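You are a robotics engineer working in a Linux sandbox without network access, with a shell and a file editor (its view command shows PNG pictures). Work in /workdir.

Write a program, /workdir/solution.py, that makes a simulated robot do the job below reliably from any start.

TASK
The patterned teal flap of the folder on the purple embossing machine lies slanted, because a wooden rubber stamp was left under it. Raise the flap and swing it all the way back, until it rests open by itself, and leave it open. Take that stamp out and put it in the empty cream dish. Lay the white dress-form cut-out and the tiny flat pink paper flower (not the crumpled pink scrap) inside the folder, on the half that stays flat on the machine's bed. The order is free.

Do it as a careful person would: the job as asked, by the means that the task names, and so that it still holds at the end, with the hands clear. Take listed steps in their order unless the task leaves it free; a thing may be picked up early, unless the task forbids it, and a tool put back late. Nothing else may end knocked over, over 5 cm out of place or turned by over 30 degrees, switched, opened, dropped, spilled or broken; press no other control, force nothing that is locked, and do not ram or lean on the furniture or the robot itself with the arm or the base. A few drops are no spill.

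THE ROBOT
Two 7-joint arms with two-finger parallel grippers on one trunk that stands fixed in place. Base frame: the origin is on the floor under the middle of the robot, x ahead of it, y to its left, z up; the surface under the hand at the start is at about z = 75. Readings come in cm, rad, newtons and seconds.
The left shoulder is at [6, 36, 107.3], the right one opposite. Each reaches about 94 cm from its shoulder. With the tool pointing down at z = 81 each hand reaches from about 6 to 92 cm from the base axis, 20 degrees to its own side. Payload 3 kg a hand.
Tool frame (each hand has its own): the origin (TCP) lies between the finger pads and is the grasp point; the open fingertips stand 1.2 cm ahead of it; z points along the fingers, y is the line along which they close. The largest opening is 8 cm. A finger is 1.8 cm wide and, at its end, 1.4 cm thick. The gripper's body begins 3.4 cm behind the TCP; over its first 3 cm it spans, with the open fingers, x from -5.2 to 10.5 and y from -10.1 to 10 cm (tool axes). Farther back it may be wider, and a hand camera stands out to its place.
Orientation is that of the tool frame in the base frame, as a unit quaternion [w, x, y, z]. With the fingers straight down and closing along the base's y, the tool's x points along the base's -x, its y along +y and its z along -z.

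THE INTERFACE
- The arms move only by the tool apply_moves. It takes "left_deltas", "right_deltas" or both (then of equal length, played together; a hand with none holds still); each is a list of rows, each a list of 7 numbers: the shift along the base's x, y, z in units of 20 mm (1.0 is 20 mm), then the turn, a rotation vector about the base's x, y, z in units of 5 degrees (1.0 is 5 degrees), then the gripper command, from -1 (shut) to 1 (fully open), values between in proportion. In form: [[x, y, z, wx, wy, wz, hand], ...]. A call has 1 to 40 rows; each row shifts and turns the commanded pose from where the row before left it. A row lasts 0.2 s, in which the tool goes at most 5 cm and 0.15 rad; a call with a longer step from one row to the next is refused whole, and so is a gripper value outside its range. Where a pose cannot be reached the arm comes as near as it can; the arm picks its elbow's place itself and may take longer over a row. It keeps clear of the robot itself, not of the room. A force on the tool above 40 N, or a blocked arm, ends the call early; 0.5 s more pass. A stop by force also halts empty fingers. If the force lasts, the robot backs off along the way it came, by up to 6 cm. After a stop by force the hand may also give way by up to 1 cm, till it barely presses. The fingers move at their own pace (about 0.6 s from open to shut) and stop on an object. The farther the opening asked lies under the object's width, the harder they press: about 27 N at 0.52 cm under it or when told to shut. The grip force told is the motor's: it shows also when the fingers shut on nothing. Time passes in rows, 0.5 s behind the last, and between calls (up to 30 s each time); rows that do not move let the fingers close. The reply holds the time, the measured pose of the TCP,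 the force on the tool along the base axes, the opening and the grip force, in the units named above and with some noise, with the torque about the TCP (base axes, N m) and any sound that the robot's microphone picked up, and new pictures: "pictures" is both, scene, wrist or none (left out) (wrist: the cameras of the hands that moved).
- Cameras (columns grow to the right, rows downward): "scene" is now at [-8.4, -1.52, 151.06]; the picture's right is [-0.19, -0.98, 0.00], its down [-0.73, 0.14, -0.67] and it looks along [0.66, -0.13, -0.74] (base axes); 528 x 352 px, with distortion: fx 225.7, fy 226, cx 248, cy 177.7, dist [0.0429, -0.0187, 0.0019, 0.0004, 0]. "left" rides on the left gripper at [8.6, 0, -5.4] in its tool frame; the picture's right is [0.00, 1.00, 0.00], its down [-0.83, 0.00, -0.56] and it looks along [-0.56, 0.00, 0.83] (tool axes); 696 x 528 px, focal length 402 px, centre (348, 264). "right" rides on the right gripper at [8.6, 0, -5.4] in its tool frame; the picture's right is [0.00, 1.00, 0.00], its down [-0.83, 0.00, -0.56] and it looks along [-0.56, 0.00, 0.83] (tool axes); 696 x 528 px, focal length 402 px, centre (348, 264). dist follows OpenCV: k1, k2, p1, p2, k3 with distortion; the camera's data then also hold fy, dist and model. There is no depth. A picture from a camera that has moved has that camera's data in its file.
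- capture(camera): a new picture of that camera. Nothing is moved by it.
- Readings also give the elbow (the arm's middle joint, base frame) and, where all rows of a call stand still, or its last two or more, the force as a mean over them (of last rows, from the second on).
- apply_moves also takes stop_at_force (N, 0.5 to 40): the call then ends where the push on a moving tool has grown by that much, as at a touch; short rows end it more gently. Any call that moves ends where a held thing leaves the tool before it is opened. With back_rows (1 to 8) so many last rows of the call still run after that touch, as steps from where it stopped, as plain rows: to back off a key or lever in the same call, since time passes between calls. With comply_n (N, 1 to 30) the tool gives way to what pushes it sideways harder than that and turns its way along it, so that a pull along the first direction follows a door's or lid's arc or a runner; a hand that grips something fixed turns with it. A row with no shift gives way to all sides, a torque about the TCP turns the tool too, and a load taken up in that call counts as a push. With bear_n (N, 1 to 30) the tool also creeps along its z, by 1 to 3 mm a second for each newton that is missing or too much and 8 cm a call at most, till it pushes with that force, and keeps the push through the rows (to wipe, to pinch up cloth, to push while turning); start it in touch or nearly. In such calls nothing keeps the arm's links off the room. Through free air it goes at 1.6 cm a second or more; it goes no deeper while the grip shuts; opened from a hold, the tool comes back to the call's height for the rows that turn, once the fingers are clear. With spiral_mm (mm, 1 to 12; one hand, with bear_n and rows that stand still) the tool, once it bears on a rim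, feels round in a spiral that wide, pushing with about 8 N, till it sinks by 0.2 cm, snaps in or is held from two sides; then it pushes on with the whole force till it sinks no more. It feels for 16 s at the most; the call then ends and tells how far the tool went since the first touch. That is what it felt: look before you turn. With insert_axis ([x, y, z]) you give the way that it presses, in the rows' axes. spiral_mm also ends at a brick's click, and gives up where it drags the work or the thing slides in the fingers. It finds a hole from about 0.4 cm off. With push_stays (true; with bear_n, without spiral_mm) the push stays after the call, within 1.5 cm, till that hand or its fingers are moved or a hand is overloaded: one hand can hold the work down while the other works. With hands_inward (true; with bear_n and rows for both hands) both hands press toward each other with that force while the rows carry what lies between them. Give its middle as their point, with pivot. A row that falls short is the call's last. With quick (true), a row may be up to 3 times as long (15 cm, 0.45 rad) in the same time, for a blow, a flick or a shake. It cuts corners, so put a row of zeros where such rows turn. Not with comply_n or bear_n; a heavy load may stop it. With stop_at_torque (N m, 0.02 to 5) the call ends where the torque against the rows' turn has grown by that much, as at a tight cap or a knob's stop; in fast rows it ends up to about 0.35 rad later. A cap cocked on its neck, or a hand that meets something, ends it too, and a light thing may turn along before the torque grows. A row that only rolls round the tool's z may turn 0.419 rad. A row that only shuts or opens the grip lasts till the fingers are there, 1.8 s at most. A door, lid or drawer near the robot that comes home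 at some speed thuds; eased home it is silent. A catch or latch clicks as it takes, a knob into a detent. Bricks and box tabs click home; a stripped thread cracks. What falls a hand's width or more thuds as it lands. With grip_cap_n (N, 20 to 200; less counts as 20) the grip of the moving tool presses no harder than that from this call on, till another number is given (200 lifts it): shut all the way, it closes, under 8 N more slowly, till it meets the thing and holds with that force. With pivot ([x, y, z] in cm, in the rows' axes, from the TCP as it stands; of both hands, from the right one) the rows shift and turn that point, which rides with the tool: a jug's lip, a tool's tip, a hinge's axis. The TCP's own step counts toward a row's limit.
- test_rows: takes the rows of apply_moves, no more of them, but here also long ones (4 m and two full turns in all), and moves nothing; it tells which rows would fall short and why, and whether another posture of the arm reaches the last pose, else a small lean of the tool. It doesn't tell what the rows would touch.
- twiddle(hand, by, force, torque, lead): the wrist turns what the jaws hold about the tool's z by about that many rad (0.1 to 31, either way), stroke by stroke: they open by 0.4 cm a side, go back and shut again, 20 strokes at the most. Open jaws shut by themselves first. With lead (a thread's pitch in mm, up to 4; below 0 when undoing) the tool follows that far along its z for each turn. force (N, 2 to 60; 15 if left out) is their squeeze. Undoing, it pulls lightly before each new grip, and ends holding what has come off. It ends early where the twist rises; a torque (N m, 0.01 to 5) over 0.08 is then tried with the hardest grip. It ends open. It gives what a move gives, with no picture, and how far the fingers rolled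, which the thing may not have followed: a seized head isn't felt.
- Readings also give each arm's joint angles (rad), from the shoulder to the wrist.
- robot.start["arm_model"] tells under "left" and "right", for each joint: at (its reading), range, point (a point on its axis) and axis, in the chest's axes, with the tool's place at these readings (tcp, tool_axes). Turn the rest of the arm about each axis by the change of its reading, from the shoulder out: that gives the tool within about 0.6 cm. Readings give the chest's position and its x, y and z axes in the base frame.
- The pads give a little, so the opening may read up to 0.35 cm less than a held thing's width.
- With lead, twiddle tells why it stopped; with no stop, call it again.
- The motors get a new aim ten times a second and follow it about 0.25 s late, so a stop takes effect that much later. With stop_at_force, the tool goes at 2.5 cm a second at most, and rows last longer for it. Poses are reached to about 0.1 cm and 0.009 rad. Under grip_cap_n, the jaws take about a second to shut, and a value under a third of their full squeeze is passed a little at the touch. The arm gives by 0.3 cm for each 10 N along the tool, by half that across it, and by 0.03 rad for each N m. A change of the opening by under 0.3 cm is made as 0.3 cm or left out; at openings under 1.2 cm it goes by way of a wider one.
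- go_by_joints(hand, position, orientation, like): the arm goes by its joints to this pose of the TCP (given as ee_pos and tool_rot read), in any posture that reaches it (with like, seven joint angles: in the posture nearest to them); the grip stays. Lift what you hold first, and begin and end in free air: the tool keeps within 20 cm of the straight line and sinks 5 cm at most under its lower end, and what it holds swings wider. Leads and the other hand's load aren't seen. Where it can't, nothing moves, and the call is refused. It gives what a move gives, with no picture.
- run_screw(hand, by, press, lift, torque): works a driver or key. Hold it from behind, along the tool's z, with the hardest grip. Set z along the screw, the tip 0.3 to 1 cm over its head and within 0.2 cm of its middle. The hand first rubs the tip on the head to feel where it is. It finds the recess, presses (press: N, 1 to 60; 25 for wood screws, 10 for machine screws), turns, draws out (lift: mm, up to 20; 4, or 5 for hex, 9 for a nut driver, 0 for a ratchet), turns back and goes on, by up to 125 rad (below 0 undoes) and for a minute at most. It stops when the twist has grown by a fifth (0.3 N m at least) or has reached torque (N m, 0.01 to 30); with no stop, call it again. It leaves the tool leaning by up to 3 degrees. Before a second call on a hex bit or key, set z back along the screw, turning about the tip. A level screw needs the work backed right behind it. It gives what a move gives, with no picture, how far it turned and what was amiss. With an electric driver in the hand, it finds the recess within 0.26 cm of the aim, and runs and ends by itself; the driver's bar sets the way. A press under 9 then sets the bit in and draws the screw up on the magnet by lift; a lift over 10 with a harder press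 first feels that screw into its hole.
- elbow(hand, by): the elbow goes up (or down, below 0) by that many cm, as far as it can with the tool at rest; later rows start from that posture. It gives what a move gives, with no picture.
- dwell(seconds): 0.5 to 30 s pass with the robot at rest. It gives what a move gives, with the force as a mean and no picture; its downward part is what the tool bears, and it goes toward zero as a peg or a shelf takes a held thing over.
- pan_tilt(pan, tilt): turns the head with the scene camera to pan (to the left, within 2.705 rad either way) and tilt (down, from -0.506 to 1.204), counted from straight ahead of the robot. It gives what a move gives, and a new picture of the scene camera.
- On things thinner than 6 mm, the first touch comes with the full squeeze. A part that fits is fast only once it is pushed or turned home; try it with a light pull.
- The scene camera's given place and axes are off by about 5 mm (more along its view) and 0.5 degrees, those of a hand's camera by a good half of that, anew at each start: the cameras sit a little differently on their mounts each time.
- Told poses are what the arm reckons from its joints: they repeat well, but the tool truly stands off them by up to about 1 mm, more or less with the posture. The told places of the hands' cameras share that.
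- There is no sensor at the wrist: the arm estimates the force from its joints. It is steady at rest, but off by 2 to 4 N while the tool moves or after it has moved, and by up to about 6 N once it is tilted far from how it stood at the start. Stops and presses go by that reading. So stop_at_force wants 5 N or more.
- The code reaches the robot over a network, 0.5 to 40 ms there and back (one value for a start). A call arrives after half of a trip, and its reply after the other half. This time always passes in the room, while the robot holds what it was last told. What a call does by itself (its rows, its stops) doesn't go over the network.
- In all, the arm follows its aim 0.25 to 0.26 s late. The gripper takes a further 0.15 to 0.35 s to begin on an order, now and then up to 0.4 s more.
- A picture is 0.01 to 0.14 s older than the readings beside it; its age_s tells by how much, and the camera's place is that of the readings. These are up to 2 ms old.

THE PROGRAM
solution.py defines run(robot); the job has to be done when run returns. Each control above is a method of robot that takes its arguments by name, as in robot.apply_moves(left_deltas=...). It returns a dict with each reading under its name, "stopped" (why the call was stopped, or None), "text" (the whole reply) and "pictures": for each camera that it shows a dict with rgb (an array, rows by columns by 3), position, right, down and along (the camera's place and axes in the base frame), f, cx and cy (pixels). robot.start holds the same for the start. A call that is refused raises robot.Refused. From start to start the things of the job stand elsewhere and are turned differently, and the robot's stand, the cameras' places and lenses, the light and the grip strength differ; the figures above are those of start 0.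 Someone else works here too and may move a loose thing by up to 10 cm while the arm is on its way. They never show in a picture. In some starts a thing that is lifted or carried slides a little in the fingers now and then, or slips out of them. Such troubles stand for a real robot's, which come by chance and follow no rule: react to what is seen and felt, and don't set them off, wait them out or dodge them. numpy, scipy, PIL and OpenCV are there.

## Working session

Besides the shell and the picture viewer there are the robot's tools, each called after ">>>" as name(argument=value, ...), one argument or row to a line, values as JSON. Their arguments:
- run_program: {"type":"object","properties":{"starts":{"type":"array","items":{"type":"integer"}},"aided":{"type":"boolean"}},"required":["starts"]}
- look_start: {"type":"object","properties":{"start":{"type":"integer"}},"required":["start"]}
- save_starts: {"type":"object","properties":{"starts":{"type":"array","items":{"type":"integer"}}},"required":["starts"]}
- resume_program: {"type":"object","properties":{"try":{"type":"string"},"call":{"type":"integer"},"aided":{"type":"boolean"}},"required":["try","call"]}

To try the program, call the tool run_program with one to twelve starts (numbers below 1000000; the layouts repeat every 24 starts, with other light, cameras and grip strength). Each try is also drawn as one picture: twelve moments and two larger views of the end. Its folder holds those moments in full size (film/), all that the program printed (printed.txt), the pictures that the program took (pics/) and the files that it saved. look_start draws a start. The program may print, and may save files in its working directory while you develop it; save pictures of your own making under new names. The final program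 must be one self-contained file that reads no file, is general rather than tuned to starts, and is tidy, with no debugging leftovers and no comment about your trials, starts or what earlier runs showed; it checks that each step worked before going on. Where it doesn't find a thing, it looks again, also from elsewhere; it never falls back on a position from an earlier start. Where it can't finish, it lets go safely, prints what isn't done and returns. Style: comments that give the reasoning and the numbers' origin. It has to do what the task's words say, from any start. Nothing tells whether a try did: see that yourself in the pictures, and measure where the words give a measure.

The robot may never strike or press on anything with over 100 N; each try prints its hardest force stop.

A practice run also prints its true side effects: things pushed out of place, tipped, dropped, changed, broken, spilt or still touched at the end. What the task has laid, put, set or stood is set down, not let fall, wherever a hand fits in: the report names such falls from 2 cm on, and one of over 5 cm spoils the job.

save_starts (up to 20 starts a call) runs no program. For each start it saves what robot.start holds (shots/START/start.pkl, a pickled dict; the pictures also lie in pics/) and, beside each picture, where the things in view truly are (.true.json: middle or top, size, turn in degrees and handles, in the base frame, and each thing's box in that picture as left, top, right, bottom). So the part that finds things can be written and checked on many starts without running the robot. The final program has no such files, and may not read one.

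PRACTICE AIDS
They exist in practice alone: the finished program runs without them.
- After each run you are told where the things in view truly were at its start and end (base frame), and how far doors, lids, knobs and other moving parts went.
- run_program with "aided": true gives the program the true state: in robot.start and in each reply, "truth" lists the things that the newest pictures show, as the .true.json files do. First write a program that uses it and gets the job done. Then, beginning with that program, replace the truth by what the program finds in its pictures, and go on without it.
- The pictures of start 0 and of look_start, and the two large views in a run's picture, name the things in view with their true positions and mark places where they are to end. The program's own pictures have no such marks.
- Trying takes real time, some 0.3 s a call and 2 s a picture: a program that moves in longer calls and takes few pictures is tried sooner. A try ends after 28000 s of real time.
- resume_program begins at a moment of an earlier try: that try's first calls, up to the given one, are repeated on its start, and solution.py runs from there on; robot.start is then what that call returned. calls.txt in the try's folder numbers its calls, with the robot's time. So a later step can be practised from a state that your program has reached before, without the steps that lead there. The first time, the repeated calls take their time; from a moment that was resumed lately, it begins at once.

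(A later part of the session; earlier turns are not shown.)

View /workdir/dev/a.png

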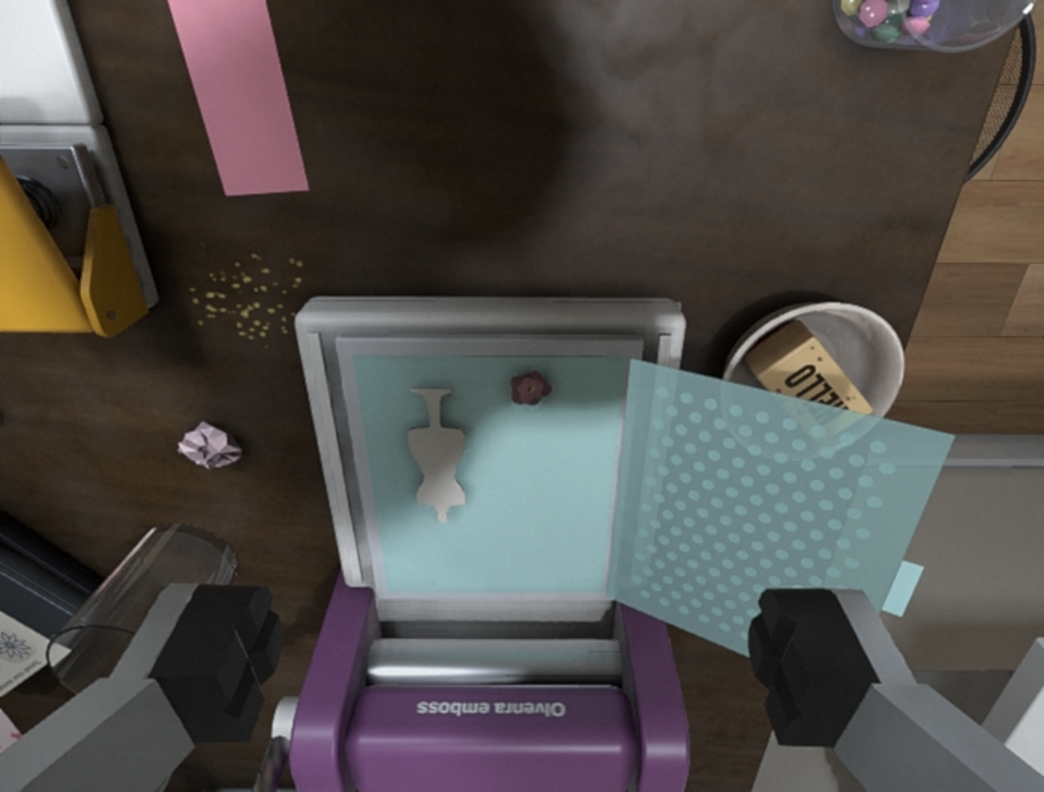

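```bash
cd /workdir; cp solution.py dev/plain_053.py; cp -r src dev/src_053; cat dev/log.sh; cat src/9_dev.py; cat src/9_drop.py; cat dev/replay.py; cat dev/t_len.py
```

```text
grep -vE "machine|find dish|survey|find (form|flower) 3|rival 0.00 None *$|true move.*(9[0-9]|10[0-9])\.[0-9]\] [-0-9.]+ [0-9]+$" runs/$1/out.txt | awk -v t=${2:-0} '$1>=t' | sed -E 's/np.float64//g; s/array//g; s/ +/ /g; s/ cpu [0-9]$//; s/(\.[0-9]{2})[0-9]+/\1/g' | cut -c1-165 | head -${3:-30}


# ======== dev logging
import builtins,pickle,time
np.set_printoptions(precision=2,suppress=True,linewidth=200)
_T={}; _LOG=[]; _J=[]
_N={'stamp':'rubber stamp','form':'chipboard dress form','flower':'paper flower','dish':'bead dish'}
def say(*a):
    with open('out.txt','a') as f: builtins.print('%.0f'%(_J[0].readings['time'] if _J else 0),*a,file=f)
_print=print
def print(*a): say(*a); _print(*a)
_view=Eyes.view
def _look(self,hand,load=None):
    import sys
    _J[:]=[self.arms]
    r=self.robot.capture(camera=hand); p=dict(r['pictures'][hand]); p.pop('rgb')
    for t in r.get('truth') or []:
        o=_T.get(t['name'])
        if o and t['name'] in _N.values() and np.linalg.norm(np.subtract(t['centre'],o['centre']))>0.25: say('   true move',t['name'],o['centre'],'->',t['centre'],t.get('yaw'),t.get('tilt'))
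        _T[t['name']]=t
    _LOG.append(dict(tag=sys._getframe(1).f_code.co_name,cam=hand,pic=p,truth=r.get('truth'),width=self.arms.width(hand),pose=self.arms.pose(hand),load=load,machine=self.room.machine and vars(self.room.machine).copy(),dish=self.room.dish))
    pickle.dump(_LOG,open('log.pkl','wb'))
    return self.view(hand,r['pictures'][hand],load)
Eyes.look=_look
_sight=sightings; _FITS=[]
def sightings(*a):
    for f in _sight(*a): _FITS.append(f); yield f
_find=Eyes.find
def _f(self,name,views):
    _FITS.clear(); th=_find(self,name,views); t=_T.get(_N[name]); best=max([f[0] for f in _FITS],default=0)
    rival=max([f[0] for f in _FITS if th is not None and np.linalg.norm(f[1][:2]-th.foot[:2])>4],default=0); err=''
    if th and t:
        c=np.array([*t['centre'][:2],t['foot_top_z'][0]])+(turn_z(t['yaw']+90)@[.5,0,0] if name=='form' else 0); err=th.foot-c
        if np.linalg.norm(err[:2])>.6: err='%s ERR'%err
    say('  find',name,len(views),'pic',len(_LOG)-1,'fit %.2f rival %.2f'%(best,rival),th and (th.foot,th.yaw),err); return th
Eyes.find=_f
_fm=fit_machine
def fit_machine(views,guess,fixed):
    m,q=_fm(views,guess,fixed); t=_T.get('embossing folder lid')
    say('  machine',np.array([m.x,m.y,m.yaw,m.flap,q]),t and np.array([m.x-t['pivot'][0],m.y-t['pivot'][1],m.flap-t['now']])); return m,q
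_mv=Arms.move
def _m(self,hand,path,step=3.0,**o):
    st=_mv(self,hand,path,step,**o); off=self.pose(hand)-path[-1]
    if st and 'as much as was asked' in st: say('  touch',hand,self.pose(hand)[:3],'F',self.readings[hand+'_contact_force'])
    elif st or np.linalg.norm(off[:3])>.4 or np.abs(off[3:]).max()>2: say('  MOVE',hand,st and st[:100],'off',off)
    return st
Arms.move=_m
def _wrapm(cls,name,show):
    f=getattr(cls,name)
    def g(self,*a,**k):
        t=time.process_time(); r=f(self,*a,**k); say(name,show(self,a,r),'cpu %.0f'%(time.process_time()-t)); return r
    setattr(cls,name,g)
_wrapm(Planner,'swing',lambda s,a,r:(a[0],r and (r[0],r[2][0],r[2][-1])))
_wrapm(Planner,'fetch',lambda s,a,r:(a[0].name,a[1],s.room.machine.flap,r and (r.hand,r.pose,r.width)))
_wrapm(Job,'pick',lambda s,a,r:(r,s.arms.width(a[0].hand),s.arms.readings[a[0].hand+'_grasp_force'],s.arms.readings['stopped']))
_wrapm(Job,'set_down',lambda s,a,r:(a[1],a[3]))
_wrapm(Job,'survey',lambda s,a,r:s.room.clutter.n)
_go=Job.go
def _g(self,hand,goal):
    r=_go(self,hand,goal)
    if not r: say('  GO FAILED',hand,goal,self.arms.pose(hand))
    return r
Job.go=_g
_ff=Eyes.find_tumbled
def _ff2(self,name,views,place,reach):
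    th=_ff(self,name,views,place,reach); t=_T.get(_N[name])
    say('  tumbled',name,len(views),th and ('fit %.2f'%th.fit,round(th.pitch),round(th.yaw),th.size[:2],t and th.middle()-t['centre']-(th.axes()[:,0]*.5 if name=='form' else 0)),t and (self.room.machine.to_local(t['centre']),t['yaw'],t['tilt'])); return th
Eyes.find_tumbled=_ff2
_wrapm(Planner,'drag',lambda s,a,r:(a[0].name,s.room.machine.to_local(a[0].middle()),r and (r[0],s.room.machine.to_local(r[1][:3]),r[1][3:],r[2])))
_wrapm(Job,'strip',lambda s,a,r:a[1])

# ======== practice harness: lets things go near an edge, to test the recovery
_D=dict(name=None,left={})
_mv2=Arms.move
def _m2(self,hand,path,step=3.0,**o):
    job=_D.get('job'); name=_D['name']
    if job and name and self.opening[hand]==0 and step==2.0 and _D['left'].get(name,0)>0:
        P=steps_along([self.pose(hand),*path],0.1,7.); m=job.room.machine; kind,val=_D['where']
        f=[m.to_local(p[:3])[0]-val if kind=='a' else np.linalg.norm(p[:2]-job.room.dish)-val for p in P]
        k=next((k for k in range(1,len(f)) if f[k]*f[k-1]<=0),None)
        if k:
            _D['left'][name]-=1; _D['name']=None; w=self.width(hand)
            _mv2(self,hand,[P[k]],step); self.grip(hand,w+1.0); say('DROP',name,kind,val,m.to_local(self.pose(hand)[:3]))
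            _mv2(self,hand,[shifted(self.pose(hand),2.5*UP)],step); self.opening[hand]=0.; return 'dropped'
    return _mv2(self,hand,path,step,**o)
Arms.move=_m2
_deliver=Job.deliver
def _d(self,grasp,goal,taken):
    n=grasp.thing.name; rng=_D['rng']; _D['job']=self; _D['name']=n
    if n=='stamp': _D['where']=('a',rng.uniform(-11.5,-8)) if grasp.thing.foot[2]>78 and rng.random()<.7 else ('dish',rng.uniform(1.5,6))
    else: _D['where']=('a',rng.uniform(-13.5,-7.5) if n=='form' else rng.uniform(-10.6,-8.4))
    return _deliver(self,grasp,goal,taken)
Job.deliver=_d
_run=run
def run(robot):
    _D['rng']=np.random.default_rng(int(robot.start['pictures']['left']['rgb'].sum())); _D['left']=dict(DROPS)
    if not COLLECT: return _run(robot)
    job=Job(robot); job.find_machine(); job.swing(FLAP_UPRIGHT); job.survey()
    for name in ('stamp','form','flower'):
        if name=='form': job.swing(FLAP_OPEN); job.survey()
        for _ in range(5):
            t=_T.get(_N[name]); say('STATE',name,job.room.machine.to_local(t['centre']),'yaw',t['yaw'],'tilt',t['tilt'],t['foot_top_z'],t['size'])
            try:
                th=job.search(name)
                if _D['left'][name]==0 or (job.room.in_dish(th) if name=='stamp' else job.in_folder(th)): break
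                job.fetch(th,'dish' if name=='stamp' else 'folder',()); job.survey()
            except GiveUp as e: say('GAVE UP',e); break
    job.let_go()
import sys,time,numpy as np,pickle
sys.path.insert(0,'/workdir/dev')
exec(''.join(open('/workdir/src/'+f).read() for f in ['1_head.py','2_arms.py','3_eyes.py','4_plan.py','5_job.py']))
from data import *
np.set_printoptions(precision=2,suppress=True,linewidth=200)
def VC(e,ref=None):
    v=View(picture(e),np.array(e['pose']),e['width'],e.get('load')); r=v if ref is None else View(picture(ref),np.array(ref['pose']),ref['width'])
    v.position=v.position+axes_of(v.pose)@r.mount_error(); return v
class R: pass
def job_at(run,i):
    "job state as after the survey whose first picture is entry i"
    L=entries(run); s=int(run.rstrip('/').split('start')[-1])%24
    r=R(); r.start=pickle.load(open(f'/workdir/shots/{s}/start.pkl','rb')); j=Job(r)
    vs=[VC(e) for e in L[i:i+3]]
    first=[VC(e) for e in L[:3]]
    j.room.machine,_=fit_machine(first,j.eyes.rough_machine(first),False); j.survey(vs); return j,L
def clutter_pic(j):
    m=j.room.machine; mid=m.to_base([-14,-6,TABLE]); P=j.room.clutter.data; P=P[np.argsort(P[:,2])]
    return mid,P
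if __name__=='__main__':
    ims=[]
    for a in sys.argv[1:]:
        run,i=a.split(':'); j,L=job_at('/workdir/runs/'+run,int(i)); mid,P=clutter_pic(j); v=j.views[0]
        uv=v.project(level_map(mid,32,.125)).astype(np.float32); im=cv2.remap(picture(L[int(i)])['rgb'],uv,None,cv2.INTER_LINEAR)//2+20
        for p in P:
            c=cv2.applyColorMap(np.uint8([[np.clip((p[2]-75)*25,0,255)]]),cv2.COLORMAP_JET)[0,0,::-1]
            cv2.circle(im,tuple(np.round((p[:2]-mid[:2]+32)/.125).astype(int).tolist()),2,c.tolist(),-1)
        ims.append(im)
    if len(ims)==1: ims+=[picture(e)['rgb'][:513] for e in L[int(i):int(i)+2]]
    Image.fromarray(np.hstack(ims)).save('/workdir/dev/a.png')
from replay import *
L=all_entries('/workdir/runs/049_start110'); r=R(); r.start=pickle.load(open('/workdir/shots/14/start.pkl','rb')); j=Job(r)
j.room.machine=Machine(81.1,4.1,0,150); j.room.dish=L[3]['dish']; j.survey([VC(e) for e in L[:3]])
th=j.eyes.find('form',j.views)
for c,g in j.plan.grasps(th):
    if g.turn%180 and g.lean==0: print(c,g.hand,g.pose,j.plan.step_gap(g.pose,8,75),j.plan.grasp_risk(g),j.plan.put(g,g.pose,'folder',())[:2])
```

```bash
cd /workdir; cat src/3_eyes.py
```

```text
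# ---------------------------------------------------------------- seeing

class View:
    """A picture of a hand's camera as log brightness and two log colour ratios, which shadows
    hardly change. The fingers' grey shanks give the white balance."""

    def __init__(self, picture, pose, opening, load=None):
        self.pose = pose
        self.position = np.array(picture["position"], float)
        self.axes = np.array([picture[name] for name in ("right", "down", "along")])
        self.focal, self.centre = picture["f"], np.array([picture["cx"], picture["cy"]])
        self.burnt = picture["rgb"][..., 1] > 250
        logs = np.log(cv2.GaussianBlur(picture["rgb"].astype(np.float32), (0, 0), 0.8) + 3.0)
        self.colours = np.dstack([logs[..., 1], logs[..., 0] - logs[..., 1], logs[..., 2] - logs[..., 1]])
        shanks = np.array([[0.95, side * (opening / 2 + 1.3), -1.65] for side in (-1, 1)]) @ axes_of(pose).T + pose[:3]
        patches = [self.colours[v - 12:v + 12, u - 12:u + 12, 1:].reshape(-1, 2)
                   for u, v in self.project(shanks).astype(int)]
        self.colours[..., 1:] -= np.median(np.vstack(patches), axis=0)
        self.free = np.ones(self.burnt.shape, bool)
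        for points in [box_skin(*box, 9.0) for box in finger_boxes(opening)] + ([] if load is None else [load]):
            self.hide(points @ axes_of(pose).T + pose[:3], 10)

    def hide(self, points, margin):
        """What lies behind these points' hull, or within `margin` pixels of it, counts as not seen."""
        cover = np.zeros(self.free.shape, np.uint8)
        cv2.fillConvexPoly(cover, cv2.convexHull(self.project(points).astype(np.int32)), 1)
        self.free &= cv2.dilate(cover, np.ones((2 * margin + 1,) * 2, np.uint8)) == 0

    def project(self, points):
        ahead = (points - self.position) @ self.axes.T
        return self.centre + self.focal * ahead[..., :2] / np.maximum(ahead[..., 2:], 0.5)

    def ray(self, pixel):
        ray = np.array([*(pixel - self.centre) / self.focal, 1.0]) @ self.axes
        return ray / np.linalg.norm(ray)

    def on_level(self, point, z):
        """Where the line of sight through the point is at height z."""
        ray = point - self.position
        return self.position + ray * (z - self.position[2]) / ray[..., 2:]

    def mount_error(self):
        """How far the camera is from its told place, in the tool's axes. Each wide-open finger shows
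        a "<" where its black pad meets the grey shank, and the corner's place on the tool is known."""
        axes = axes_of(self.pose)
        mark = cv2.polylines(np.zeros((101, 101), np.float32), [np.array([[73, 1], [50, 50], [71, 85]])], False, 1.0)
        across, targets = [], []
        for side in (1, -1):
            grey = self.colours[:, ::side, 0]
            fall = np.clip(np.roll(grey, 2, 1) - np.roll(grey, -2, 1), -0.6, 0.6)
            fit = cv2.filter2D(fall, -1, mark)[398:478, 75:155]     # 40 px, or 0.8 cm, round its usual place
            v, u = np.add(np.unravel_index(fit.argmax(), fit.shape), (398, 75))
            ray = self.ray(np.array([u if side == 1 else grey.shape[1] - 1 - u, v])) @ axes
            across.append(np.eye(3) - np.outer(ray, ray))
            targets.append(across[-1] @ [0.8, -4.9 * side, -0.47])
        return np.linalg.solve(sum(across), sum(targets)) - (self.position - self.pose[:3]) @ axes

    def sample(self, points, pixel):
        """The colours at a map of points that lie `pixel` cm apart, and which of them are seen."""
        where = self.project(points).astype(np.float32)
        blur = 0.4 * pixel * self.focal / np.linalg.norm(points.mean((0, 1)) - self.position)
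        colours = cv2.remap(cv2.GaussianBlur(self.colours, (0, 0), blur), where, None, cv2.INTER_LINEAR,
                            borderMode=cv2.BORDER_REPLICATE)
        return colours, cv2.remap(self.free.astype(np.float32), where, None, cv2.INTER_NEAREST)

    def teal(self):
        """From -1 (not teal) to 1; the folder's red-to-green ratio is -0.18, that of grey 0.02. Glare
        tells nothing, and nor does the purple housing, whose blue shows through the flap."""
        vote = np.clip((-0.06 - self.colours[..., 1]) / 0.05, -1.0, 1.0)
        return np.where(self.burnt | (self.colours[..., 2] > 0.08), np.maximum(vote, 0.0), vote) * self.free


def folder_sheets(machine):
    """The corners of the flat half and of the flap."""
    return [np.array([machine.on_flap(side * FLAP_HALF, radius, angle) for side, radius in
                      ((-1, 0.0), (1, 0.0), (1, FLAP_WIDTH), (-1, FLAP_WIDTH))]) for angle in (0.0, machine.flap)]


def fit_machine(views, guess, fixed):
    """Lays the folder's two sheets over what is teal in the views; if `fixed`, only the flap may
    move. Returns the machine, and the share of the sheets that is teal less the share that is not."""
    votes = [cv2.resize(view.teal(), None, fx=0.5, fy=0.5, interpolation=cv2.INTER_AREA) for view in views]

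    def covers(machine):
        for view, vote in zip(views, votes):
            cover = np.zeros(vote.shape, np.uint8)
            for sheet in folder_sheets(machine):
                cv2.fillConvexPoly(cover, np.round((view.project(sheet) - 0.5) * 8).astype(np.int32), 1, shift=4)
            yield vote[cover > 0]

    def misfit(values):
        return -sum(inside.sum() for inside in covers(Machine(*values)))

    def refined(values, spread):
        simplex = values + spread * np.vstack([np.zeros(4), np.diag([2.0, 2.0, 4.0, 12.0])])
        return optimize.minimize(misfit, values, method="Nelder-Mead",
                                 options=dict(initial_simplex=simplex, xatol=0.05, fatol=5.0)).x

    place = guess.x, guess.y, guess.yaw
    if fixed:
        fits = [(*place, flap) for flap in np.arange(0.0, 160.0)]
    else:
        fits = [refined(refined(np.array([*place, flap]), 1.0), 0.3) for flap in (20.0, 60.0, 100.0, 150.0)]
    machine = Machine(*min(fits, key=misfit))
    inside = np.concatenate(list(covers(machine)))
    return machine, inside.sum() / (np.abs(inside).sum() + 1000.0)


@dataclass
class Looks:
    """The outline of a thing's top round the point where it is held, the turn after which that
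    repeats, its size, and its two colour ratios."""
    outline: np.ndarray
    period: float
    size: tuple
    colour: tuple


def rosette(radius, petals=0.0):
    angles = np.radians(np.arange(0, 360, 6))
    return (radius + petals * np.cos(5 * angles))[:, None] * np.column_stack([np.cos(angles), np.sin(angles)])


# One side of the dress form, from its foot over hips, waist and bust to its neck.
FORM_SIDE = np.array([(-4.7, 1.03), (-4.55, 1.03), (-4.3, 0.45), (-3.7, 0.28), (-2.55, 0.25), (-2.5, 1.05),
                      (-2.35, 1.33), (-1.8, 1.43), (-1.0, 1.3), (0.2, 0.85), (0.7, 0.87), (1.5, 1.25), (2.05, 1.3),
                      (2.35, 1.13), (2.45, 0.38), (2.9, 0.2), (3.2, 0.3), (3.5, 0.22), (3.65, 0.05)])
LOOKS = {
    "form": Looks(np.vstack([FORM_SIDE, FORM_SIDE[::-1] * (1, -1)]), 360, (8.4, 2.4, 0.3), (0.02, -0.03)),
    "flower": Looks(rosette(0.92, 0.1), 72, (2.0, 2.0, 0.5), (0.26, 0.06)),
    "stamp": Looks(np.array([(1, 1), (-1, 1), (-1, -1), (1, -1)]) * (2.83, 1.53), 180, (5.8, 3.2, 2.6), (0.14, -0.29)),
    "dish": Looks(rosette(DISH_RADIUS), 6, (9.0, 9.0, DISH_RIM - TABLE), (0.07, -0.06)),
}
RUBBER = (0.8, -0.2)    # the colour of the stamp's underside
FLOWER_BASE = 0.8       # across the white disc under the flower


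def footprint(thing):
    """Points that cover the form or the flower where it lies."""
    outline = LOOKS[thing.name].outline
    points = np.vstack([a + (b - a) * np.linspace(0, 1, 4)[:, None] for a, b in zip(outline, np.roll(outline, 1, 0))])
    points = np.vstack([points * (1.0, squeeze) for squeeze in (1.0, 0.6, 0.2)])
    return thing.foot + np.column_stack([points, np.zeros(len(points))]) @ thing.axes().T


def level_map(middle, reach, pixel):
    ticks = np.arange(-round(reach / pixel), round(reach / pixel) + 1) * pixel
    return middle + np.dstack([*np.meshgrid(ticks, ticks), np.zeros((len(ticks),) * 2)])


def slopes(image):
    """The gradient as complex numbers; a colour ratio's step counts three times that of brightness."""
    image = cv2.GaussianBlur(image * np.float32([1, 3, 3]) if image.ndim == 3 else image, (0, 0), 0.8)
    return cv2.Scharr(image, -1, 1, 0, scale=1 / 16) + 1j * cv2.Scharr(image, -1, 0, 1, scale=1 / 16)


def edge_field(colours):
    """Squaring a slope doubles its angle, so that bright on dark and dark on bright count alike; the
    division lets all steps over about 0.15 count alike."""
    squares = slopes(colours) ** 2
    return squares.sum(-1) / (cv2.dilate(np.abs(squares).sum(-1), np.ones((5, 5))) + 0.15 ** 2)


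def likeness(colours, colour, spread):
    return np.exp(-((colours[..., 1:] - np.float32(colour)) ** 2).sum(-1) / (2 * spread ** 2))


def stencil(outline, pixel):
    """Weights that average over an outline's inside, and over the edge field along its rim."""
    half = int(np.abs(outline).max() / pixel) + 4
    fine = np.zeros((8 * half + 4,) * 2, np.float32)
    cv2.fillPoly(fine, [np.round(outline / pixel * 4 + 4 * half + 1.5).astype(np.int32)], 1.0)
    inside = cv2.resize(fine, None, fx=0.25, fy=0.25, interpolation=cv2.INTER_AREA)
    rim = slopes(inside) ** 2
    return inside / inside.sum(), rim / np.abs(rim).sum()


def match(view, colour, outlines, points, pixel, allowed, count):
    """The places in a level map where sharp edges run all round one of the outlines (by yaw) and
    the colour inside is right: (fit, point, yaw), best first. A true thing fits by 0.35 to 0.65."""
    colours, seen = view.sample(points, pixel)
    edges, alike = seen * edge_field(colours), seen * likeness(colours, colour, 0.11)

    def mean(image, weights):
        return cv2.filter2D(image, -1, weights, borderType=cv2.BORDER_CONSTANT)

    def fit_map(inside, rim):
        edged = (mean(edges.real, rim.real) + mean(edges.imag, rim.imag)) / np.maximum(mean(seen, np.abs(rim)), 0.7)
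        return edged * np.sqrt(np.clip(mean(alike, inside) / np.maximum(mean(seen, inside), 0.5), 0, 1))

    stencils = {yaw: stencil(outline, pixel) for yaw, outline in outlines.items()}
    fits = np.array([fit_map(*weights) for weights in stencils.values()])
    best = fits.max(0)
    best *= allowed & (best == ndimage.maximum_filter(best * allowed, 9))
    found = []
    for v, u in zip(*np.unravel_index(np.argsort(-best, axis=None)[:count], best.shape)):
        # Chance fits lack a side or two: the geometric mean over eight sectors of the rim shows that.
        yaw = list(stencils)[fits[:, v, u].argmax()]
        rim = stencils[yaw][1]
        half = len(rim) // 2
        edge, shown = (np.pad(image, half)[v:v + len(rim), u:u + len(rim)] for image in (edges, seen))
        down, right = np.mgrid[-half:half + 1, -half:half + 1]
        sector = ((np.degrees(np.arctan2(down, right)) - yaw + 22.5) % 360 // 45).astype(int).ravel()
        weight = np.bincount(sector, (shown * np.abs(rim)).ravel()) + 1e-9
        support = np.maximum(np.bincount(sector, (edge * rim.conj()).real.ravel()) / weight, 0.02)
        evenness = np.exp(np.average(np.log(support), weights=weight)) / np.average(support, weights=weight)
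        found.append((best[v, u] * evenness, points[v, u], yaw))
    return sorted(found, key=lambda fit: -fit[0])


def sightings(view, name, middle, reach, allowed):
    """The best fits of a thing whose top is level with `middle`: on a coarse map, then on a fine one."""
    looks = LOOKS[name]

    def turned(yaws):
        return {yaw: looks.outline @ turn_z(yaw)[:2, :2].T for yaw in yaws}

    points = level_map(middle, reach, 0.2)
    coarse = match(view, looks.colour, turned(range(0, looks.period, 12)), points, 0.2, allowed(points), 12)
    for _, point, yaw in [fit for fit in coarse[:3] if fit[0] > 0.1]:
        outlines = turned([0] if name == "dish" else range(yaw - 12, yaw + 13, 2))
        slack = 0.6
        if name == "stamp":     # the wooden sides, 2.2 cm high, are of the top's colour and join its outline
            slack = 1.5
            for turn, top in outlines.items():
                foot = view.on_level(point + np.column_stack([top, [-2.2] * 4]), point[2]) - point
                outlines[turn] = cv2.convexHull(np.float32([*top, *foot[:, :2]]))[:, 0]
        near = level_map(point, looks.size[0] / 2 + 3.0, 0.08)
        yield match(view, looks.colour, outlines, near, 0.08, np.linalg.norm(near - point, axis=-1) < slack, 1)[0]


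class WireFrame:
    """The stamp or the form as edges and coloured spots, to be fitted in any attitude."""

    def __init__(self, name):
        self.stamp = name == "stamp"
        self.colours = LOOKS[name].colour, RUBBER
        if self.stamp:      # a box: wood all round, but for its underside and a stripe along that
            half = np.diag([*LOOKS[name].outline[0], 1.25])
            edges = [(n + m - half[k], n + m + half[k], n, m) for k in range(3)
                     for n in (half[k - 1], -half[k - 1]) for m in (half[k - 2], -half[k - 2])]
            sides = [*half[:2], *-half[:2]]
            spots = [(n + 0.2 * UP, n, 0) for n in sides] + [(n - 1.1 * UP, n, 1) for n in sides]
            spots += [(way * half[2] + (x, 0, 0), way * UP, way < 0) for way in (1, -1) for x in (-1.8, 1.8)]
        else:
            corners = np.pad(LOOKS[name].outline, ((0, 0), (0, 1)))
            edges = [(a, b, UP, -UP) for a, b in zip(corners, np.roll(corners, 1, 0))]
            spots = [((x, 0, 0), UP, 0) for x in (-1.8, 0.0, 1.8)]
        rows = []           # a point on an edge, the edge's direction, the normals of its two faces
        for a, b, *normals in edges:
            count = round(np.linalg.norm(b - a) / (0.9 if self.stamp else 0.45))
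            rows += [[a + (b - a) * (k + 0.5) / count, *map(unit, (b - a, *normals))] for k in range(count)]
        self.points, self.ways, *self.normals = np.float32(rows).transpose(1, 0, 2)
        x, y, z = self.ways.T
        direction = np.where(z, 1, np.round(np.arctan2(y, x) / (np.pi / 4)) % 4)
        self.groups = np.float32(direction[:, None] == np.unique(direction))
        self.spots = np.float32([spot for spot, _, _ in spots])
        self.spot_normals = np.float32([unit(normal) for _, normal, _ in spots])
        self.spot_colours = np.eye(2)[[int(colour) for *_, colour in spots]]

    def scores(self, axes, middles, views, fields):
        """For many poses: how well the edges in sight are borne out, times how right the colours are."""
        support = count = colour = weight = 0.0
        for view, (edges, alike) in zip(views, fields):
            turned = np.float32(view.axes @ axes).swapaxes(1, 2)
            origin = np.float32((middles - view.position) @ view.axes.T)[:, None]
            eye = -(turned * origin).sum(-1) / np.linalg.norm(origin, axis=-1)

            def sample(image, points):
                ahead = points @ turned + origin
                flat = ahead[..., :2] / ahead[..., 2:]
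                return cv2.remap(image, np.float32(flat * view.focal + view.centre), None, cv2.INTER_LINEAR), flat

            found, flat = sample(edges, self.points)
            way = self.ways @ turned
            du, dv = np.moveaxis(way[..., :2] - flat * way[..., 2:], -1, 0)
            along = (found[..., 0] * (dv ** 2 - du ** 2) - found[..., 1] * 2 * du * dv) / (du ** 2 + dv ** 2 + 1e-9)
            shown = np.maximum(*(eye @ normals.T for normals in self.normals)) > (0.05 if self.stamp else 0.5)
            support, count = support + (shown * along) @ self.groups, count + (shown * found[..., 2]) @ self.groups
            facing = np.maximum(eye @ self.spot_normals.T, 0.0) * found[..., 2].mean(1)[:, None]
            colour = colour + (facing * (sample(alike, self.spots)[0] * self.spot_colours).sum(-1)).sum(1)
            weight = weight + facing.sum(1)
        # Edges of every direction have to be there, and a third of them has to be in sight.
        support = np.maximum(support, 0.0) / np.maximum(count, 0.35 * len(views) * self.groups.sum(0))
        return np.exp(np.log(support + 0.02).mean(1)) * np.sqrt(colour / np.maximum(weight, 0.1))

    def fit(self, views, place, reach):
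        """Scores random poses round the place, and improves the best by random steps, on ever sharper
        pictures. Returns the best score (0.27 to 0.5 for the true thing), and its axes and middle."""
        random = np.random.default_rng(0)
        tries, limits = int(40000 + 500 * reach ** 2), (180, 90, 180) if self.stamp else (180, 45, 0)
        middles = random.uniform((*place[:2] - reach, TABLE + 0.3), (*place[:2] + reach, BED + 3.0), (tries, 3))
        axes = Rotation.from_euler("ZYX", random.uniform(-1, 1, (tries, 3)) * limits, degrees=True).as_matrix()
        for blur, kept, rounds in ((0.5, 10000, 6), (0.3, 2000, 20), (0.15, 300, 60), (0.07, 40, 100)):     # blur in cm
            fields = []
            for view in views:
                edges = edge_field(view.colours) * view.free
                images = np.dstack([edges.real, edges.imag, *(likeness(view.colours, c, 0.18) for c in self.colours)])
                distance = np.linalg.norm(middles.mean(0) - view.position)
                images = cv2.GaussianBlur(images, (0, 0), blur * view.focal / distance)
                fields.append((np.dstack([images[..., :2], np.float32(view.free)]), images[..., 2:].copy()))
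            scores = np.concatenate([self.scores(axes[k:k + 20000], middles[k:k + 20000], views, fields)
                                     for k in range(0, len(axes), 20000)])
            best = np.argsort(-scores)[:kept]
            scores, axes, middles = scores[best], axes[best], middles[best]
            for _ in range(rounds):
                shift, turn = blur * random.normal(size=(2, kept, 3)) * random.uniform(0.2, 1.2, (kept, 1))
                new = Rotation.from_rotvec(turn / 2.5).as_matrix() @ axes, middles + shift
                new_scores = self.scores(*new, views, fields)
                better = new_scores > scores
                scores[better], axes[better], middles[better] = new_scores[better], new[0][better], new[1][better]
        return scores.max(), axes[scores.argmax()], middles[scores.argmax()]


def raised_points(first, others, middle, reach):
    """Points that stand over the table: where the first view's edges agree with those of the other
    views at a height of 1 to 10 cm, and clearly better than on the table or the floor."""
    pixel = 0.15
    points = level_map(middle, reach, pixel)
    colours, seen = first.sample(points, pixel)
    mine = slopes(colours)

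    def common(a, b):
        return cv2.GaussianBlur((a * b.conj()).real.sum(-1), (0, 0), 3.5)

    levels = np.array([0.0, *np.arange(TABLE, TABLE + 10.1, 0.25)])
    strength = common(mine, mine) + 0.06 ** 2
    votes, voters = np.zeros((2, len(levels), *seen.shape))
    for other, (k, z) in itertools.product(others, enumerate(levels)):
        colours, also_seen = other.sample(first.on_level(points, z), pixel)
        theirs = slopes(colours)
        also_seen = cv2.erode(also_seen, np.ones((9, 9)))
        votes[k] += also_seen * common(mine, theirs) / np.sqrt(strength * (common(theirs, theirs) + 0.06 ** 2))
        voters[k] += also_seen
    agreement = votes / np.maximum(voters, 1)
    height, best = levels[agreement.argmax(0)], agreement.max(0)
    sure = (cv2.erode(seen, np.ones((9, 9))) * voters[1] > 0) & (height >= TABLE + 1.0)
    sure &= (best > 0.75) & (best > agreement[:3].max(0) + 0.25)
    sure = ndimage.binary_opening(sure, np.ones((3, 3))) & ((np.abs(mine) ** 2).sum(-1) > strength)
    return first.on_level(points[sure], height[sure][:, None])


class Eyes:
    """Takes pictures with the hands and finds things in them."""

    SURE = 0.3      # chance fits stay under this

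    def __init__(self, robot, arms, room):
        self.robot, self.arms, self.room = robot, arms, room
        self.mount_errors = {hand: [] for hand in HANDS}
        self.first_views = [self.view(hand, robot.start["pictures"][hand]) for hand in HANDS]

    def view(self, hand, picture, load=None):
        view = View(picture, self.arms.pose(hand), self.arms.width(hand), load)
        if self.arms.width(hand) > OPEN - 0.1:
            self.mount_errors[hand].append(view.mount_error())
        if self.mount_errors[hand]:
            view.position += axes_of(view.pose) @ np.median(self.mount_errors[hand], axis=0)
        return view

    def look(self, hand, load=None):
        return self.view(hand, self.robot.capture(camera=hand)["pictures"][hand], load)

    @staticmethod
    def rough_machine(views):
        """A first guess from the largest teal patch, if it has at least a fifth of the folder's area."""
        best, best_area = None, 40.0
        for view in views:
            _, _, stats, middles = cv2.connectedComponentsWithStats((view.teal() > 0.5).astype(np.uint8))
            for count, pixel in zip(stats[1:, cv2.CC_STAT_AREA], middles[1:]):
                ray = view.ray(pixel)
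                if ray[2] < -0.4:
                    point = view.on_level(view.position + ray, BED + 2.0)
                    area = count * ((point - view.position) @ view.axes[2] / view.focal) ** 2
                    if area > best_area:
                        best, best_area = Machine(point[0], point[1] + FLAP_WIDTH / 2, 0.0, 20.0), area
        return best

    def supports(self, name):
        """What the thing may lie on: its height, the middle and reach of the search, and where it is. The
        platform's ledge is so narrow that what lies on it leans on the bed, and is taken at that height."""
        machine, dish = self.room.machine, self.room.dish

        def on_machine(points):
            return box_distance(machine.to_local(points)[..., :2], MACHINE_BOXES[0][:2]) < 0

        def in_dish(points):
            return np.linalg.norm(points[..., :2] - dish, axis=-1) < DISH_RADIUS

        desk, bed = machine.to_base([-14.0, -6.0, 0.0])[:2], machine.to_base([0.0, -6.5, 0.0])[:2]
        if name == "dish":
            return [(TABLE, desk, 32.0, lambda points: ~on_machine(points))]
        return [(TABLE, desk, 32.0, lambda points: ~on_machine(points) & ~in_dish(points)),
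                (TABLE + (1.2 if name == "stamp" else 0.7), dish, 9.0, in_dish),
                (BED, bed, 15.0, on_machine)]

    def find(self, name, views):
        """The thing where it fits best, on any support and in any of the views; or None."""
        size = LOOKS[name].size
        things = [Thing(name, top - size[2] * UP, yaw, size, fit)
                  for view, (level, middle, reach, allowed) in itertools.product(views, self.supports(name))
                  for fit, top, yaw in sightings(view, name, np.array([*middle, level + size[2]]), reach, allowed)
                  if fit > self.SURE]
        thing = max(things, key=lambda thing: thing.fit, default=None)
        if thing and name == "flower":      # face down, it shows its white base
            top = thing.foot + size[2] * UP
            near = level_map(top, 2.0, 0.06)
            fit, base, _ = max((match(view, (0.02, -0.02), {0: rosette(FLOWER_BASE / 2)}, near, 0.06,
                                      np.linalg.norm(near - top, axis=-1) < 0.6, 1)[0] for view in views),
                               key=lambda found: found[0])
            if fit > self.SURE:
                return replace(thing, foot=base - size[2] * UP, face_down=True)
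        return thing

    def find_tumbled(self, name, views, place, reach):
        """The stamp or the form within `reach` of a place, lying any way up or leaning on something; or None."""
        fit, axes, middle = WireFrame(name).fit(views, place, reach)
        if fit < 0.24:
            return None
        # Across the stamp is taken the more level of its length and breadth, for the pads to close along.
        across = 0 if name == "stamp" and abs(axes[2, 0]) < abs(axes[2, 1]) + 0.25 else 1
        yaw = np.degrees(np.arctan2(-axes[0, across], axes[1, across]))
        back, _, up = -axes[:, 2] @ turn_z(yaw) * (1, 1, -1)
        pitch = np.degrees(np.arctan2(back, up))
        if abs(wrap(pitch, 90.0)) < 12.0:       # the fit errs by up to 10 degrees
            pitch = 90.0 * round(pitch / 90.0)
        size = LOOKS[name].size
        thing = Thing(name, middle, yaw, (size[1 - across], size[across], size[2]), fit, True, pitch)
        return replace(thing, foot=2 * middle - thing.middle())
```

```bash
cd /workdir; echo ==100; bash dev/log.sh 052_start100 0 70
```

```text
==100
10 swing (101.0, ('right', ([77.96, -2.39, 83.73, -3.39, 39.65, -9.01]), ([ 78.07, 11.06, 90.88, -0.21, -1.15, -28.99])))
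57 find stamp 3 pic 5 fit 0.63 rival 0.20 (([80.87, -0.66, 78.9 ]), 90) [-0.03 -0.16 0. ]
57 fetch ('stamp', 'dish', (98.0), ('left', ([ 80.46, -0.82, 81.52, 0. , 8. , -20. ]), 5.8)) cpu 13
57 fetch ('stamp', 'dish', (98.0), ('left', ([ 80.46, -0.82, 81.52, 0. , 8. , -20. ]), 5.8)) cpu 13
90 find stamp 1 pic 6 fit 0.59 rival 0.14 (([80.79, -0.58, 78.9 ]), 90) [-0.11 -0.08 0. ]
99 pick (True, 5.83, 42.2, None)
104 DROP stamp a -8.69 [-8.73 -9.5 84.86]
112 true move rubber stamp [80.9, -0.5, 80.2] -> [69.3, -0.3, 76.3] -94.0 180
116 tumbled stamp 3 ('fit 0.47', -180, 175, (3.2, 5.8), ([ 0.14, -0.28, -0.24])) (([-11.67, -9.12, 76.3 ]), -94.0, 180)
128 tumbled stamp 5 ('fit 0.42', -180, 176, (3.2, 5.8), ([ 0.08, -0.16, -0.09])) (([-11.67, -9.12, 76.3 ]), -94.0, 180)
128 fetch ('stamp', 'dish', (98.0), None)
128 fetch ('stamp', 'dish', 150.0, None)
128 fetch ('stamp', 'folder', (98.0), ('right', ([ 68.69, -0.41, 76.79, 175.98, -2.45, -34.91]), 5.8))
128 fetch ('stamp', 'folder', (98.0), ('right', ([ 68.69, -0.41, 76.79, 175.98, -2.45, -34.91]), 5.8))
159 pick (True, 5.74, 42.1, None)
173 touch right [77.71 -0. 81.62] F [3.4, -1.7, 1.1]
177 set_down (([ 77.7 , -0. , 81.69, 29.53, 17.25, -30.45]), 5.74)
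184 true move rubber stamp [69.3, -0.3, 76.3] -> [77.6, 0.0, 80.5] 122.0 90
188 tumbled stamp 3 ('fit 0.42', 90, -149, (3.2, 5.8), ([ 0.29, -0.16, -0.29])) (([-3.38, -8.75, 80.5 ]), 122.0, 90)
200 tumbled stamp 5 ('fit 0.39', 90, -149, (3.2, 5.8), ([ 0.16, -0.13, -0.06])) (([-3.38, -8.75, 80.5 ]), 122.0, 90)
200 fetch ('stamp', 'dish', (98.0), None)
200 fetch ('stamp', 'dish', 150.0, None)
200 fetch ('stamp', 'folder', (98.0), None)
200 fetch ('stamp', 'folder', 150.0, ('left', ([ 77.87, 0.3 , 81.45, -149.27, -20.56, 5.23]), 5.8))
200 swing (150.0, ('left', ([78.06, 10.43, 90.98, 0.09, -8.01, -7.96]), ([ 78.13, 19.23, 85.05, 0.16, -35. , -1.84])))
233 find stamp 3 pic 19 fit 0.30 rival 0.18 (([77.63, 0.02, 78.9 ]), 122) [0.03 0.02 0. ]
233 tumbled stamp 3 ('fit 0.40', 90, -150, (3.2, 5.8), ([ 0.33, -0.15, -0.29])) (([-3.38, -8.75, 80.5 ]), 122.0, 90)
245 tumbled stamp 5 ('fit 0.38', 90, -149, (3.2, 5.8), ([ 0.17, -0.13, -0.08])) (([-3.38, -8.75, 80.5 ]), 122.0, 90)
245 fetch ('stamp', 'dish', (150.0), None)
245 fetch ('stamp', 'dish', 101.0, None)
245 fetch ('stamp', 'folder', (150.0), ('left', ([ 77.88, 0.29, 81.44, -149.47, -20.54, 5.3 ]), 5.8))
245 fetch ('stamp', 'folder', (150.0), ('left', ([ 77.88, 0.29, 81.44, -149.47, -20.54, 5.3 ]), 5.8))
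265 pick (True, 6.07, 41.8, None)
275 touch left [77.02 0.1 81.65] F [2.9, -1.5, 1.2]
277 touch left [77.1 0.2 81.67] F [1.8, -2.3, 1.6]
281 set_down (([ 77.09, 0.16, 81.32, -180.47, -0.45, -55. ]), 6.07)
290 true move rubber stamp [77.6, 0.0, 80.5] -> [77.5, 0.1, 80.2] 100.0 0
294 find stamp 3 pic 24 fit 0.69 rival 0.19 (([77.55, -0.06, 78.9 ]), 100) [ 0.05 -0.16 0. ]
294 fetch ('stamp', 'dish', (150.0), ('right', ([ 77.15, -0.13, 81.53, 190. , 3.47, -19.7 ]), 5.8)) cpu 21
294 fetch ('stamp', 'dish', (150.0), ('right', ([ 77.15, -0.13, 81.53, 190. , 3.47, -19.7 ]), 5.8)) cpu 20
335 find stamp 1 pic 25 fit 0.58 rival 0.10 (([77.51, 0.14, 78.9 ]), 100) [0.01 0.04 0. ]
338 MOVE right None off [-0.01 -0.26 3.62 -0.1 0.21 -0.1 ]
349 MOVE right None off [ 0.01 -0.51 0.44 -1.15 -0.2 -0.15]
351 pick (True, 5.7, 42.2, None)
355 MOVE right None off [ -0.12 -13.36 -0.25 16.17 1.1 4.81]
356 MOVE right None off [ -1.24 -13.37 -0.23 16.17 1.1 4.81]
356 MOVE right None off [-8.09 6.3 0.23 -7.8 -0.99 -2.29]
379 MOVE right None off [ 0.13 -0.31 0.31 -0.7 -0.24 0.07]
382 set_down (([ 77.11, -0.42, 81.98, 188.97, 3.4 , -19.83]), 5.7)
391 true move rubber stamp [77.5, 0.1, 80.2] -> [77.7, -0.6, 80.2] 98.0 0
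394 find stamp 3 pic 28 fit 0.67 rival 0.21 (([77.67, -0.78, 78.9 ]), 98) [-0.03 -0.18 0. ]
394 fetch ('stamp', 'dish', (150.0), ('right', ([ 77.27, -0.83, 81.53, 188. , 2.78, -19.81]), 5.8)) cpu 19
394 fetch ('stamp', 'dish', (150.0), ('right', ([ 77.27, -0.83, 81.53, 188. , 2.78, -19.81]), 5.8)) cpu 20
435 find stamp 1 pic 29 fit 0.58 rival 0.10 (([77.71, -0.66, 78.9 ]), 98) [ 0.01 -0.06 0. ]
445 pick (True, 5.72, 42.2, None)
449 MOVE right None off [ -0.13 -13.41 -0.22 15.23 1.15 4.79]
449 MOVE right None off [ -1.29 -13.4 -0.25 15.23 1.15 4.79]
450 MOVE right None off [-8.33 6.72 0.22 -7.56 -0.38 -2.37]
474 MOVE right None off [ 0.17 -0.13 0.54 -0.7 0.1 0.1 ]
477 set_down (([ 77.29, -0.87, 81.73, 187.8 , 2.85, -19.77]), 5.72)
486 true move rubber stamp [77.7, -0.6, 80.2] -> [77.9, -0.9, 80.2] 98.0 0
489 find stamp 3 pic 32 fit 0.66 rival 0.17 (([77.87, -1.06, 78.9 ]), 98) [-0.03 -0.16 0. ]
489 fetch ('stamp', 'dish', (150.0), ('right', ([ 77.47, -1.11, 81.53, 188. , 2.78, -19.81]), 5.8)) cpu 17
489 fetch ('stamp', 'dish', (150.0), ('right', ([ 77.47, -1.11, 81.53, 188. , 2.78, -19.81]), 5.8)) cpu 17
530 find stamp 1 pic 33 fit 0.55 rival 0.09 (([77.91, -0.98, 78.9 ]), 98) [ 0.01 -0.08 0. ]
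539 pick (True, 5.72, 42.0, None)
543 MOVE right None off [ -0.02 -13.49 -0.29 15.58 0.88 4.68]
544 MOVE right None off [ -1.16 -13.49 -0.29 15.58 1. 4.68]
545 MOVE right None off [-8.42 6.79 0.16 -7.22 0.13 -2.18]
567 touch right [76.72 -0.76 81.55] F [3.2, -0.6, 2.1]
```

```bash
cd /workdir; echo ==114; bash dev/log.sh 052_start114 0 200 | awk '/DROP flower/{f=1} f' | head -70; echo ==118; bash dev/log.sh 052_start118 0 200 | awk '/DROP flower/{f=1} f' | head -30
```

```text
==114
654 DROP flower a -9.08 [-8.94 -3.63 81.47]
663 true move paper flower [61.0, -2.0, 75.3] -> [76.8, -4.3, 78.6] -79.0 48
667 find stamp 3 pic 57 fit 0.51 rival 0.12 (([73.47, 8.81, 76.2 ]), 44) [-0.03 -0.09 0.1 ]
667 fetch ('flower', 'folder', (149.0), ('right', ([76.31, -4.18, 80.1 , 17. , 0. , 0. ]), 2.0))
681 find flower 1 pic 58 fit 0.44 rival 0.00 (([76.23, -4.5 , 78.9 ]), 0) [-0.57 -0.2 1.3 ] ERR
691 touch right [76.27 -4.48 80. ] F [0.8, -0.6, 2.0]
698 pick (False, 4.42, 0.1, None)
702 true move paper flower [76.8, -4.3, 78.6] -> [75.5, -4.7, 75.2] 152.0 0
705 find stamp 3 pic 61 fit 0.51 rival 0.11 (([73.43, 8.81, 76.2 ]), 44) [-0.07 -0.09 0.1 ]
705 fetch ('flower', 'folder', (149.0), None)
705 drag ('flower', ([-10.49, -3.67, 75.25]), ('right', ([-11.29, -3.67, 76.7 ]), ([ 0., 0., -5.]), ([-5., 0., 0.])))
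731 touch right [74.67 -4.65 76.66] F [1.5, -0.9, 1.7]
740 MOVE right None off [ 0.56 -0.05 -0.38 -0.34 0.1 -0.57]
742 MOVE right None off [-0.51 0.05 -0.72 0. -0. 0.57]
746 true move paper flower [75.5, -4.7, 75.2] -> [75.2, -4.6, 75.2] 152.0 0
750 find stamp 3 pic 64 fit 0.52 rival 0.16 (([73.43, 8.85, 76.2 ]), 44) [-0.07 -0.05 0.1 ]
750 fetch ('flower', 'folder', (149.0), None)
750 drag ('flower', ([-10.73, -3.59, 75.25]), ('right', ([-11.53, -3.59, 76.7 ]), ([ 0., 0., -5.]), ([-5., 0., 0.])))
776 touch right [74.38 -4.58 76.68] F [2.4, -0.8, 0.4]
785 MOVE right None off [ 0.43 -0.05 -0.43 0.23 -0.22 -0.69]
787 MOVE right None off [-0.43 0.09 -0.6 -0.34 -0.13 0.46]
795 find stamp 3 pic 67 fit 0.51 rival 0.12 (([73.43, 8.85, 76.2 ]), 44) [-0.07 -0.05 0.1 ]
795 fetch ('flower', 'folder', (149.0), None)
795 drag ('flower', ([-10.93, -3.59, 75.25]), ('right', ([-11.36, -3.71, 76.7 ]), ([ 0., 0., -5.]), ([-4.7 , -1.71, 0. ])))
822 touch right [74.65 -4.64 76.69] F [-0.2, 0.0, 2.1]
831 MOVE right None off [ 0.57 0.31 -0.44 0.11 0.46 -0.8 ]
833 MOVE right None off [-0.46 -0.17 -0.73 0. -0. 0.46]
842 find stamp 3 pic 70 fit 0.51 rival 0.13 (([73.43, 8.81, 76.2 ]), 42) [-0.07 -0.09 0.1 ]
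842 fetch ('flower', 'folder', (149.0), None)
842 drag ('flower', ([-10.89, -3.59, 75.25]), ('right', ([-11.34, -3.59, 76.7 ]), ([ 0., 0., -5.]), ([-5., 0., 0.])))
868 touch right [74.54 -4.56 76.73] F [0.4, 2.4, 3.3]
877 MOVE right None off [ 0.46 -0.02 -0.45 -0.23 -0.24 -0.23]
879 MOVE right None off [-0.39 0.02 -0.64 0. -0.11 0.23]
887 find stamp 3 pic 73 fit 0.51 rival 0.11 (([73.43, 8.85, 76.2 ]), 44) [-0.07 -0.05 0.1 ]
887 fetch ('flower', 'folder', (149.0), None)
887 drag ('flower', ([-10.81, -3.59, 75.25]), ('right', ([-11.26, -3.59, 76.7 ]), ([ 0., 0., -5.]), ([-5., 0., 0.])))
912 touch right [74.73 -4.44 76.75] F [0.4, -1.2, 2.5]
921 MOVE right None off [ 0.56 -0.05 -0.48 0. 0.12 -0.69]
923 MOVE right None off [-0.53 0.02 -0.81 0. -0.12 0.69]
927 true move paper flower [75.1, -4.6, 75.2] -> [74.8, -4.6, 75.2] 151.0 0
930 find stamp 3 pic 76 fit 0.51 rival 0.11 (([73.51, 8.89, 76.2 ]), 44) [ 0.01 -0.01 0.1 ]
930 fetch ('flower', 'folder', (149.0), None)
930 drag ('flower', ([-11.21, -3.59, 75.25]), ('right', ([-11.31, -3.59, 76.7 ]), ([ 0., 0., -5.]), ([-5., 0., 0.])))
955 touch right [74.6 -4.49 76.7 ] F [0.7, 0.5, 2.0]
964 MOVE right None off [ 0.51 -0.09 -0.48 0.34 0.36 -0.34]
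966 MOVE right None off [-0.49 0.08 -0.69 0. 0. 0.57]
970 true move paper flower [74.8, -4.6, 75.2] -> [75.6, -4.3, 75.2] 164.0 0
974 find stamp 3 pic 79 fit 0.50 rival 0.14 (([73.47, 8.81, 76.2 ]), 44) [-0.03 -0.09 0.1 ]
974 fetch ('flower', 'folder', (149.0), None)
974 drag ('flower', ([-10.41, -3.27, 75.25]), ('right', ([-11.5 , -3.63, 76.7 ]), ([ 0., 0., -5.]), ([-4.7 , -1.71, 0. ])))
1000 touch right [74.44 -4.6 76.63] F [0.3, 0.2, 1.6]
1008 MOVE right None off [ 0.62 0.29 -0.46 0.11 0.12 -0.69]
1011 MOVE right None off [-0.54 -0.17 -0.74 0. -0.12 0.57]
1019 find stamp 3 pic 82 fit 0.50 rival 0.11 (([73.43, 8.85, 76.2 ]), 42) [-0.07 -0.05 0.1 ]
1019 fetch ('flower', 'folder', (149.0), None)
1019 drag ('flower', ([-10.41, -3.27, 75.25]), ('right', ([-11.5 , -3.63, 76.7 ]), ([ 0., 0., -5.]), ([-4.7 , -1.71, 0. ])))
1044 touch right [74.43 -4.55 76.59] F [-0.1, -0.7, 0.6]
1048 MOVE right stopped in row 12 (right hand): the force on the tool passed its limit at 40 N (the readings are fro off [ 3.76 1.46 -0.37 -0.11 -0.12 0.11]
1058 find stamp 3 pic 85 fit 0.51 rival 0.16 (([73.39, 8.81, 76.2 ]), 42) [-0.11 -0.09 0.1 ]
1058 fetch ('flower', 'folder', (149.0), None)
1058 Stopped, because 10 tries with the flower failed. Not done, or not confirmed: lay the flower.
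==118
734 DROP flower a -10.24 [-10.25 -3.42 81.35]
742 true move paper flower [51.0, -2.0, 75.3] -> [64.1, -4.2, 75.2] -109.0 180
746 find stamp 3 pic 71 fit 0.50 rival 0.15 (([59.73, -2.04, 76.2 ]), 166) [ 0.03 -0.04 0.4 ]
780 find flower 1 pic 76 fit 0.33 rival 0.12 (([64.17, -4.48, 75. ]), 34) [ 0.07 -0.28 0. ]
780 fetch ('flower', 'folder', (150.0), ('right', ([64.17, -4.48, 76.2 , 4. , 0. , 0. ]), 2.0))
790 find stamp 3 pic 80 fit 0.50 rival 0.16 (([59.73, -2.04, 76.2 ]), 166) [ 0.03 -0.04 0.4 ]
825 Stopped, because the flower is not to be seen. Not done, or not confirmed: lay the flower.
```

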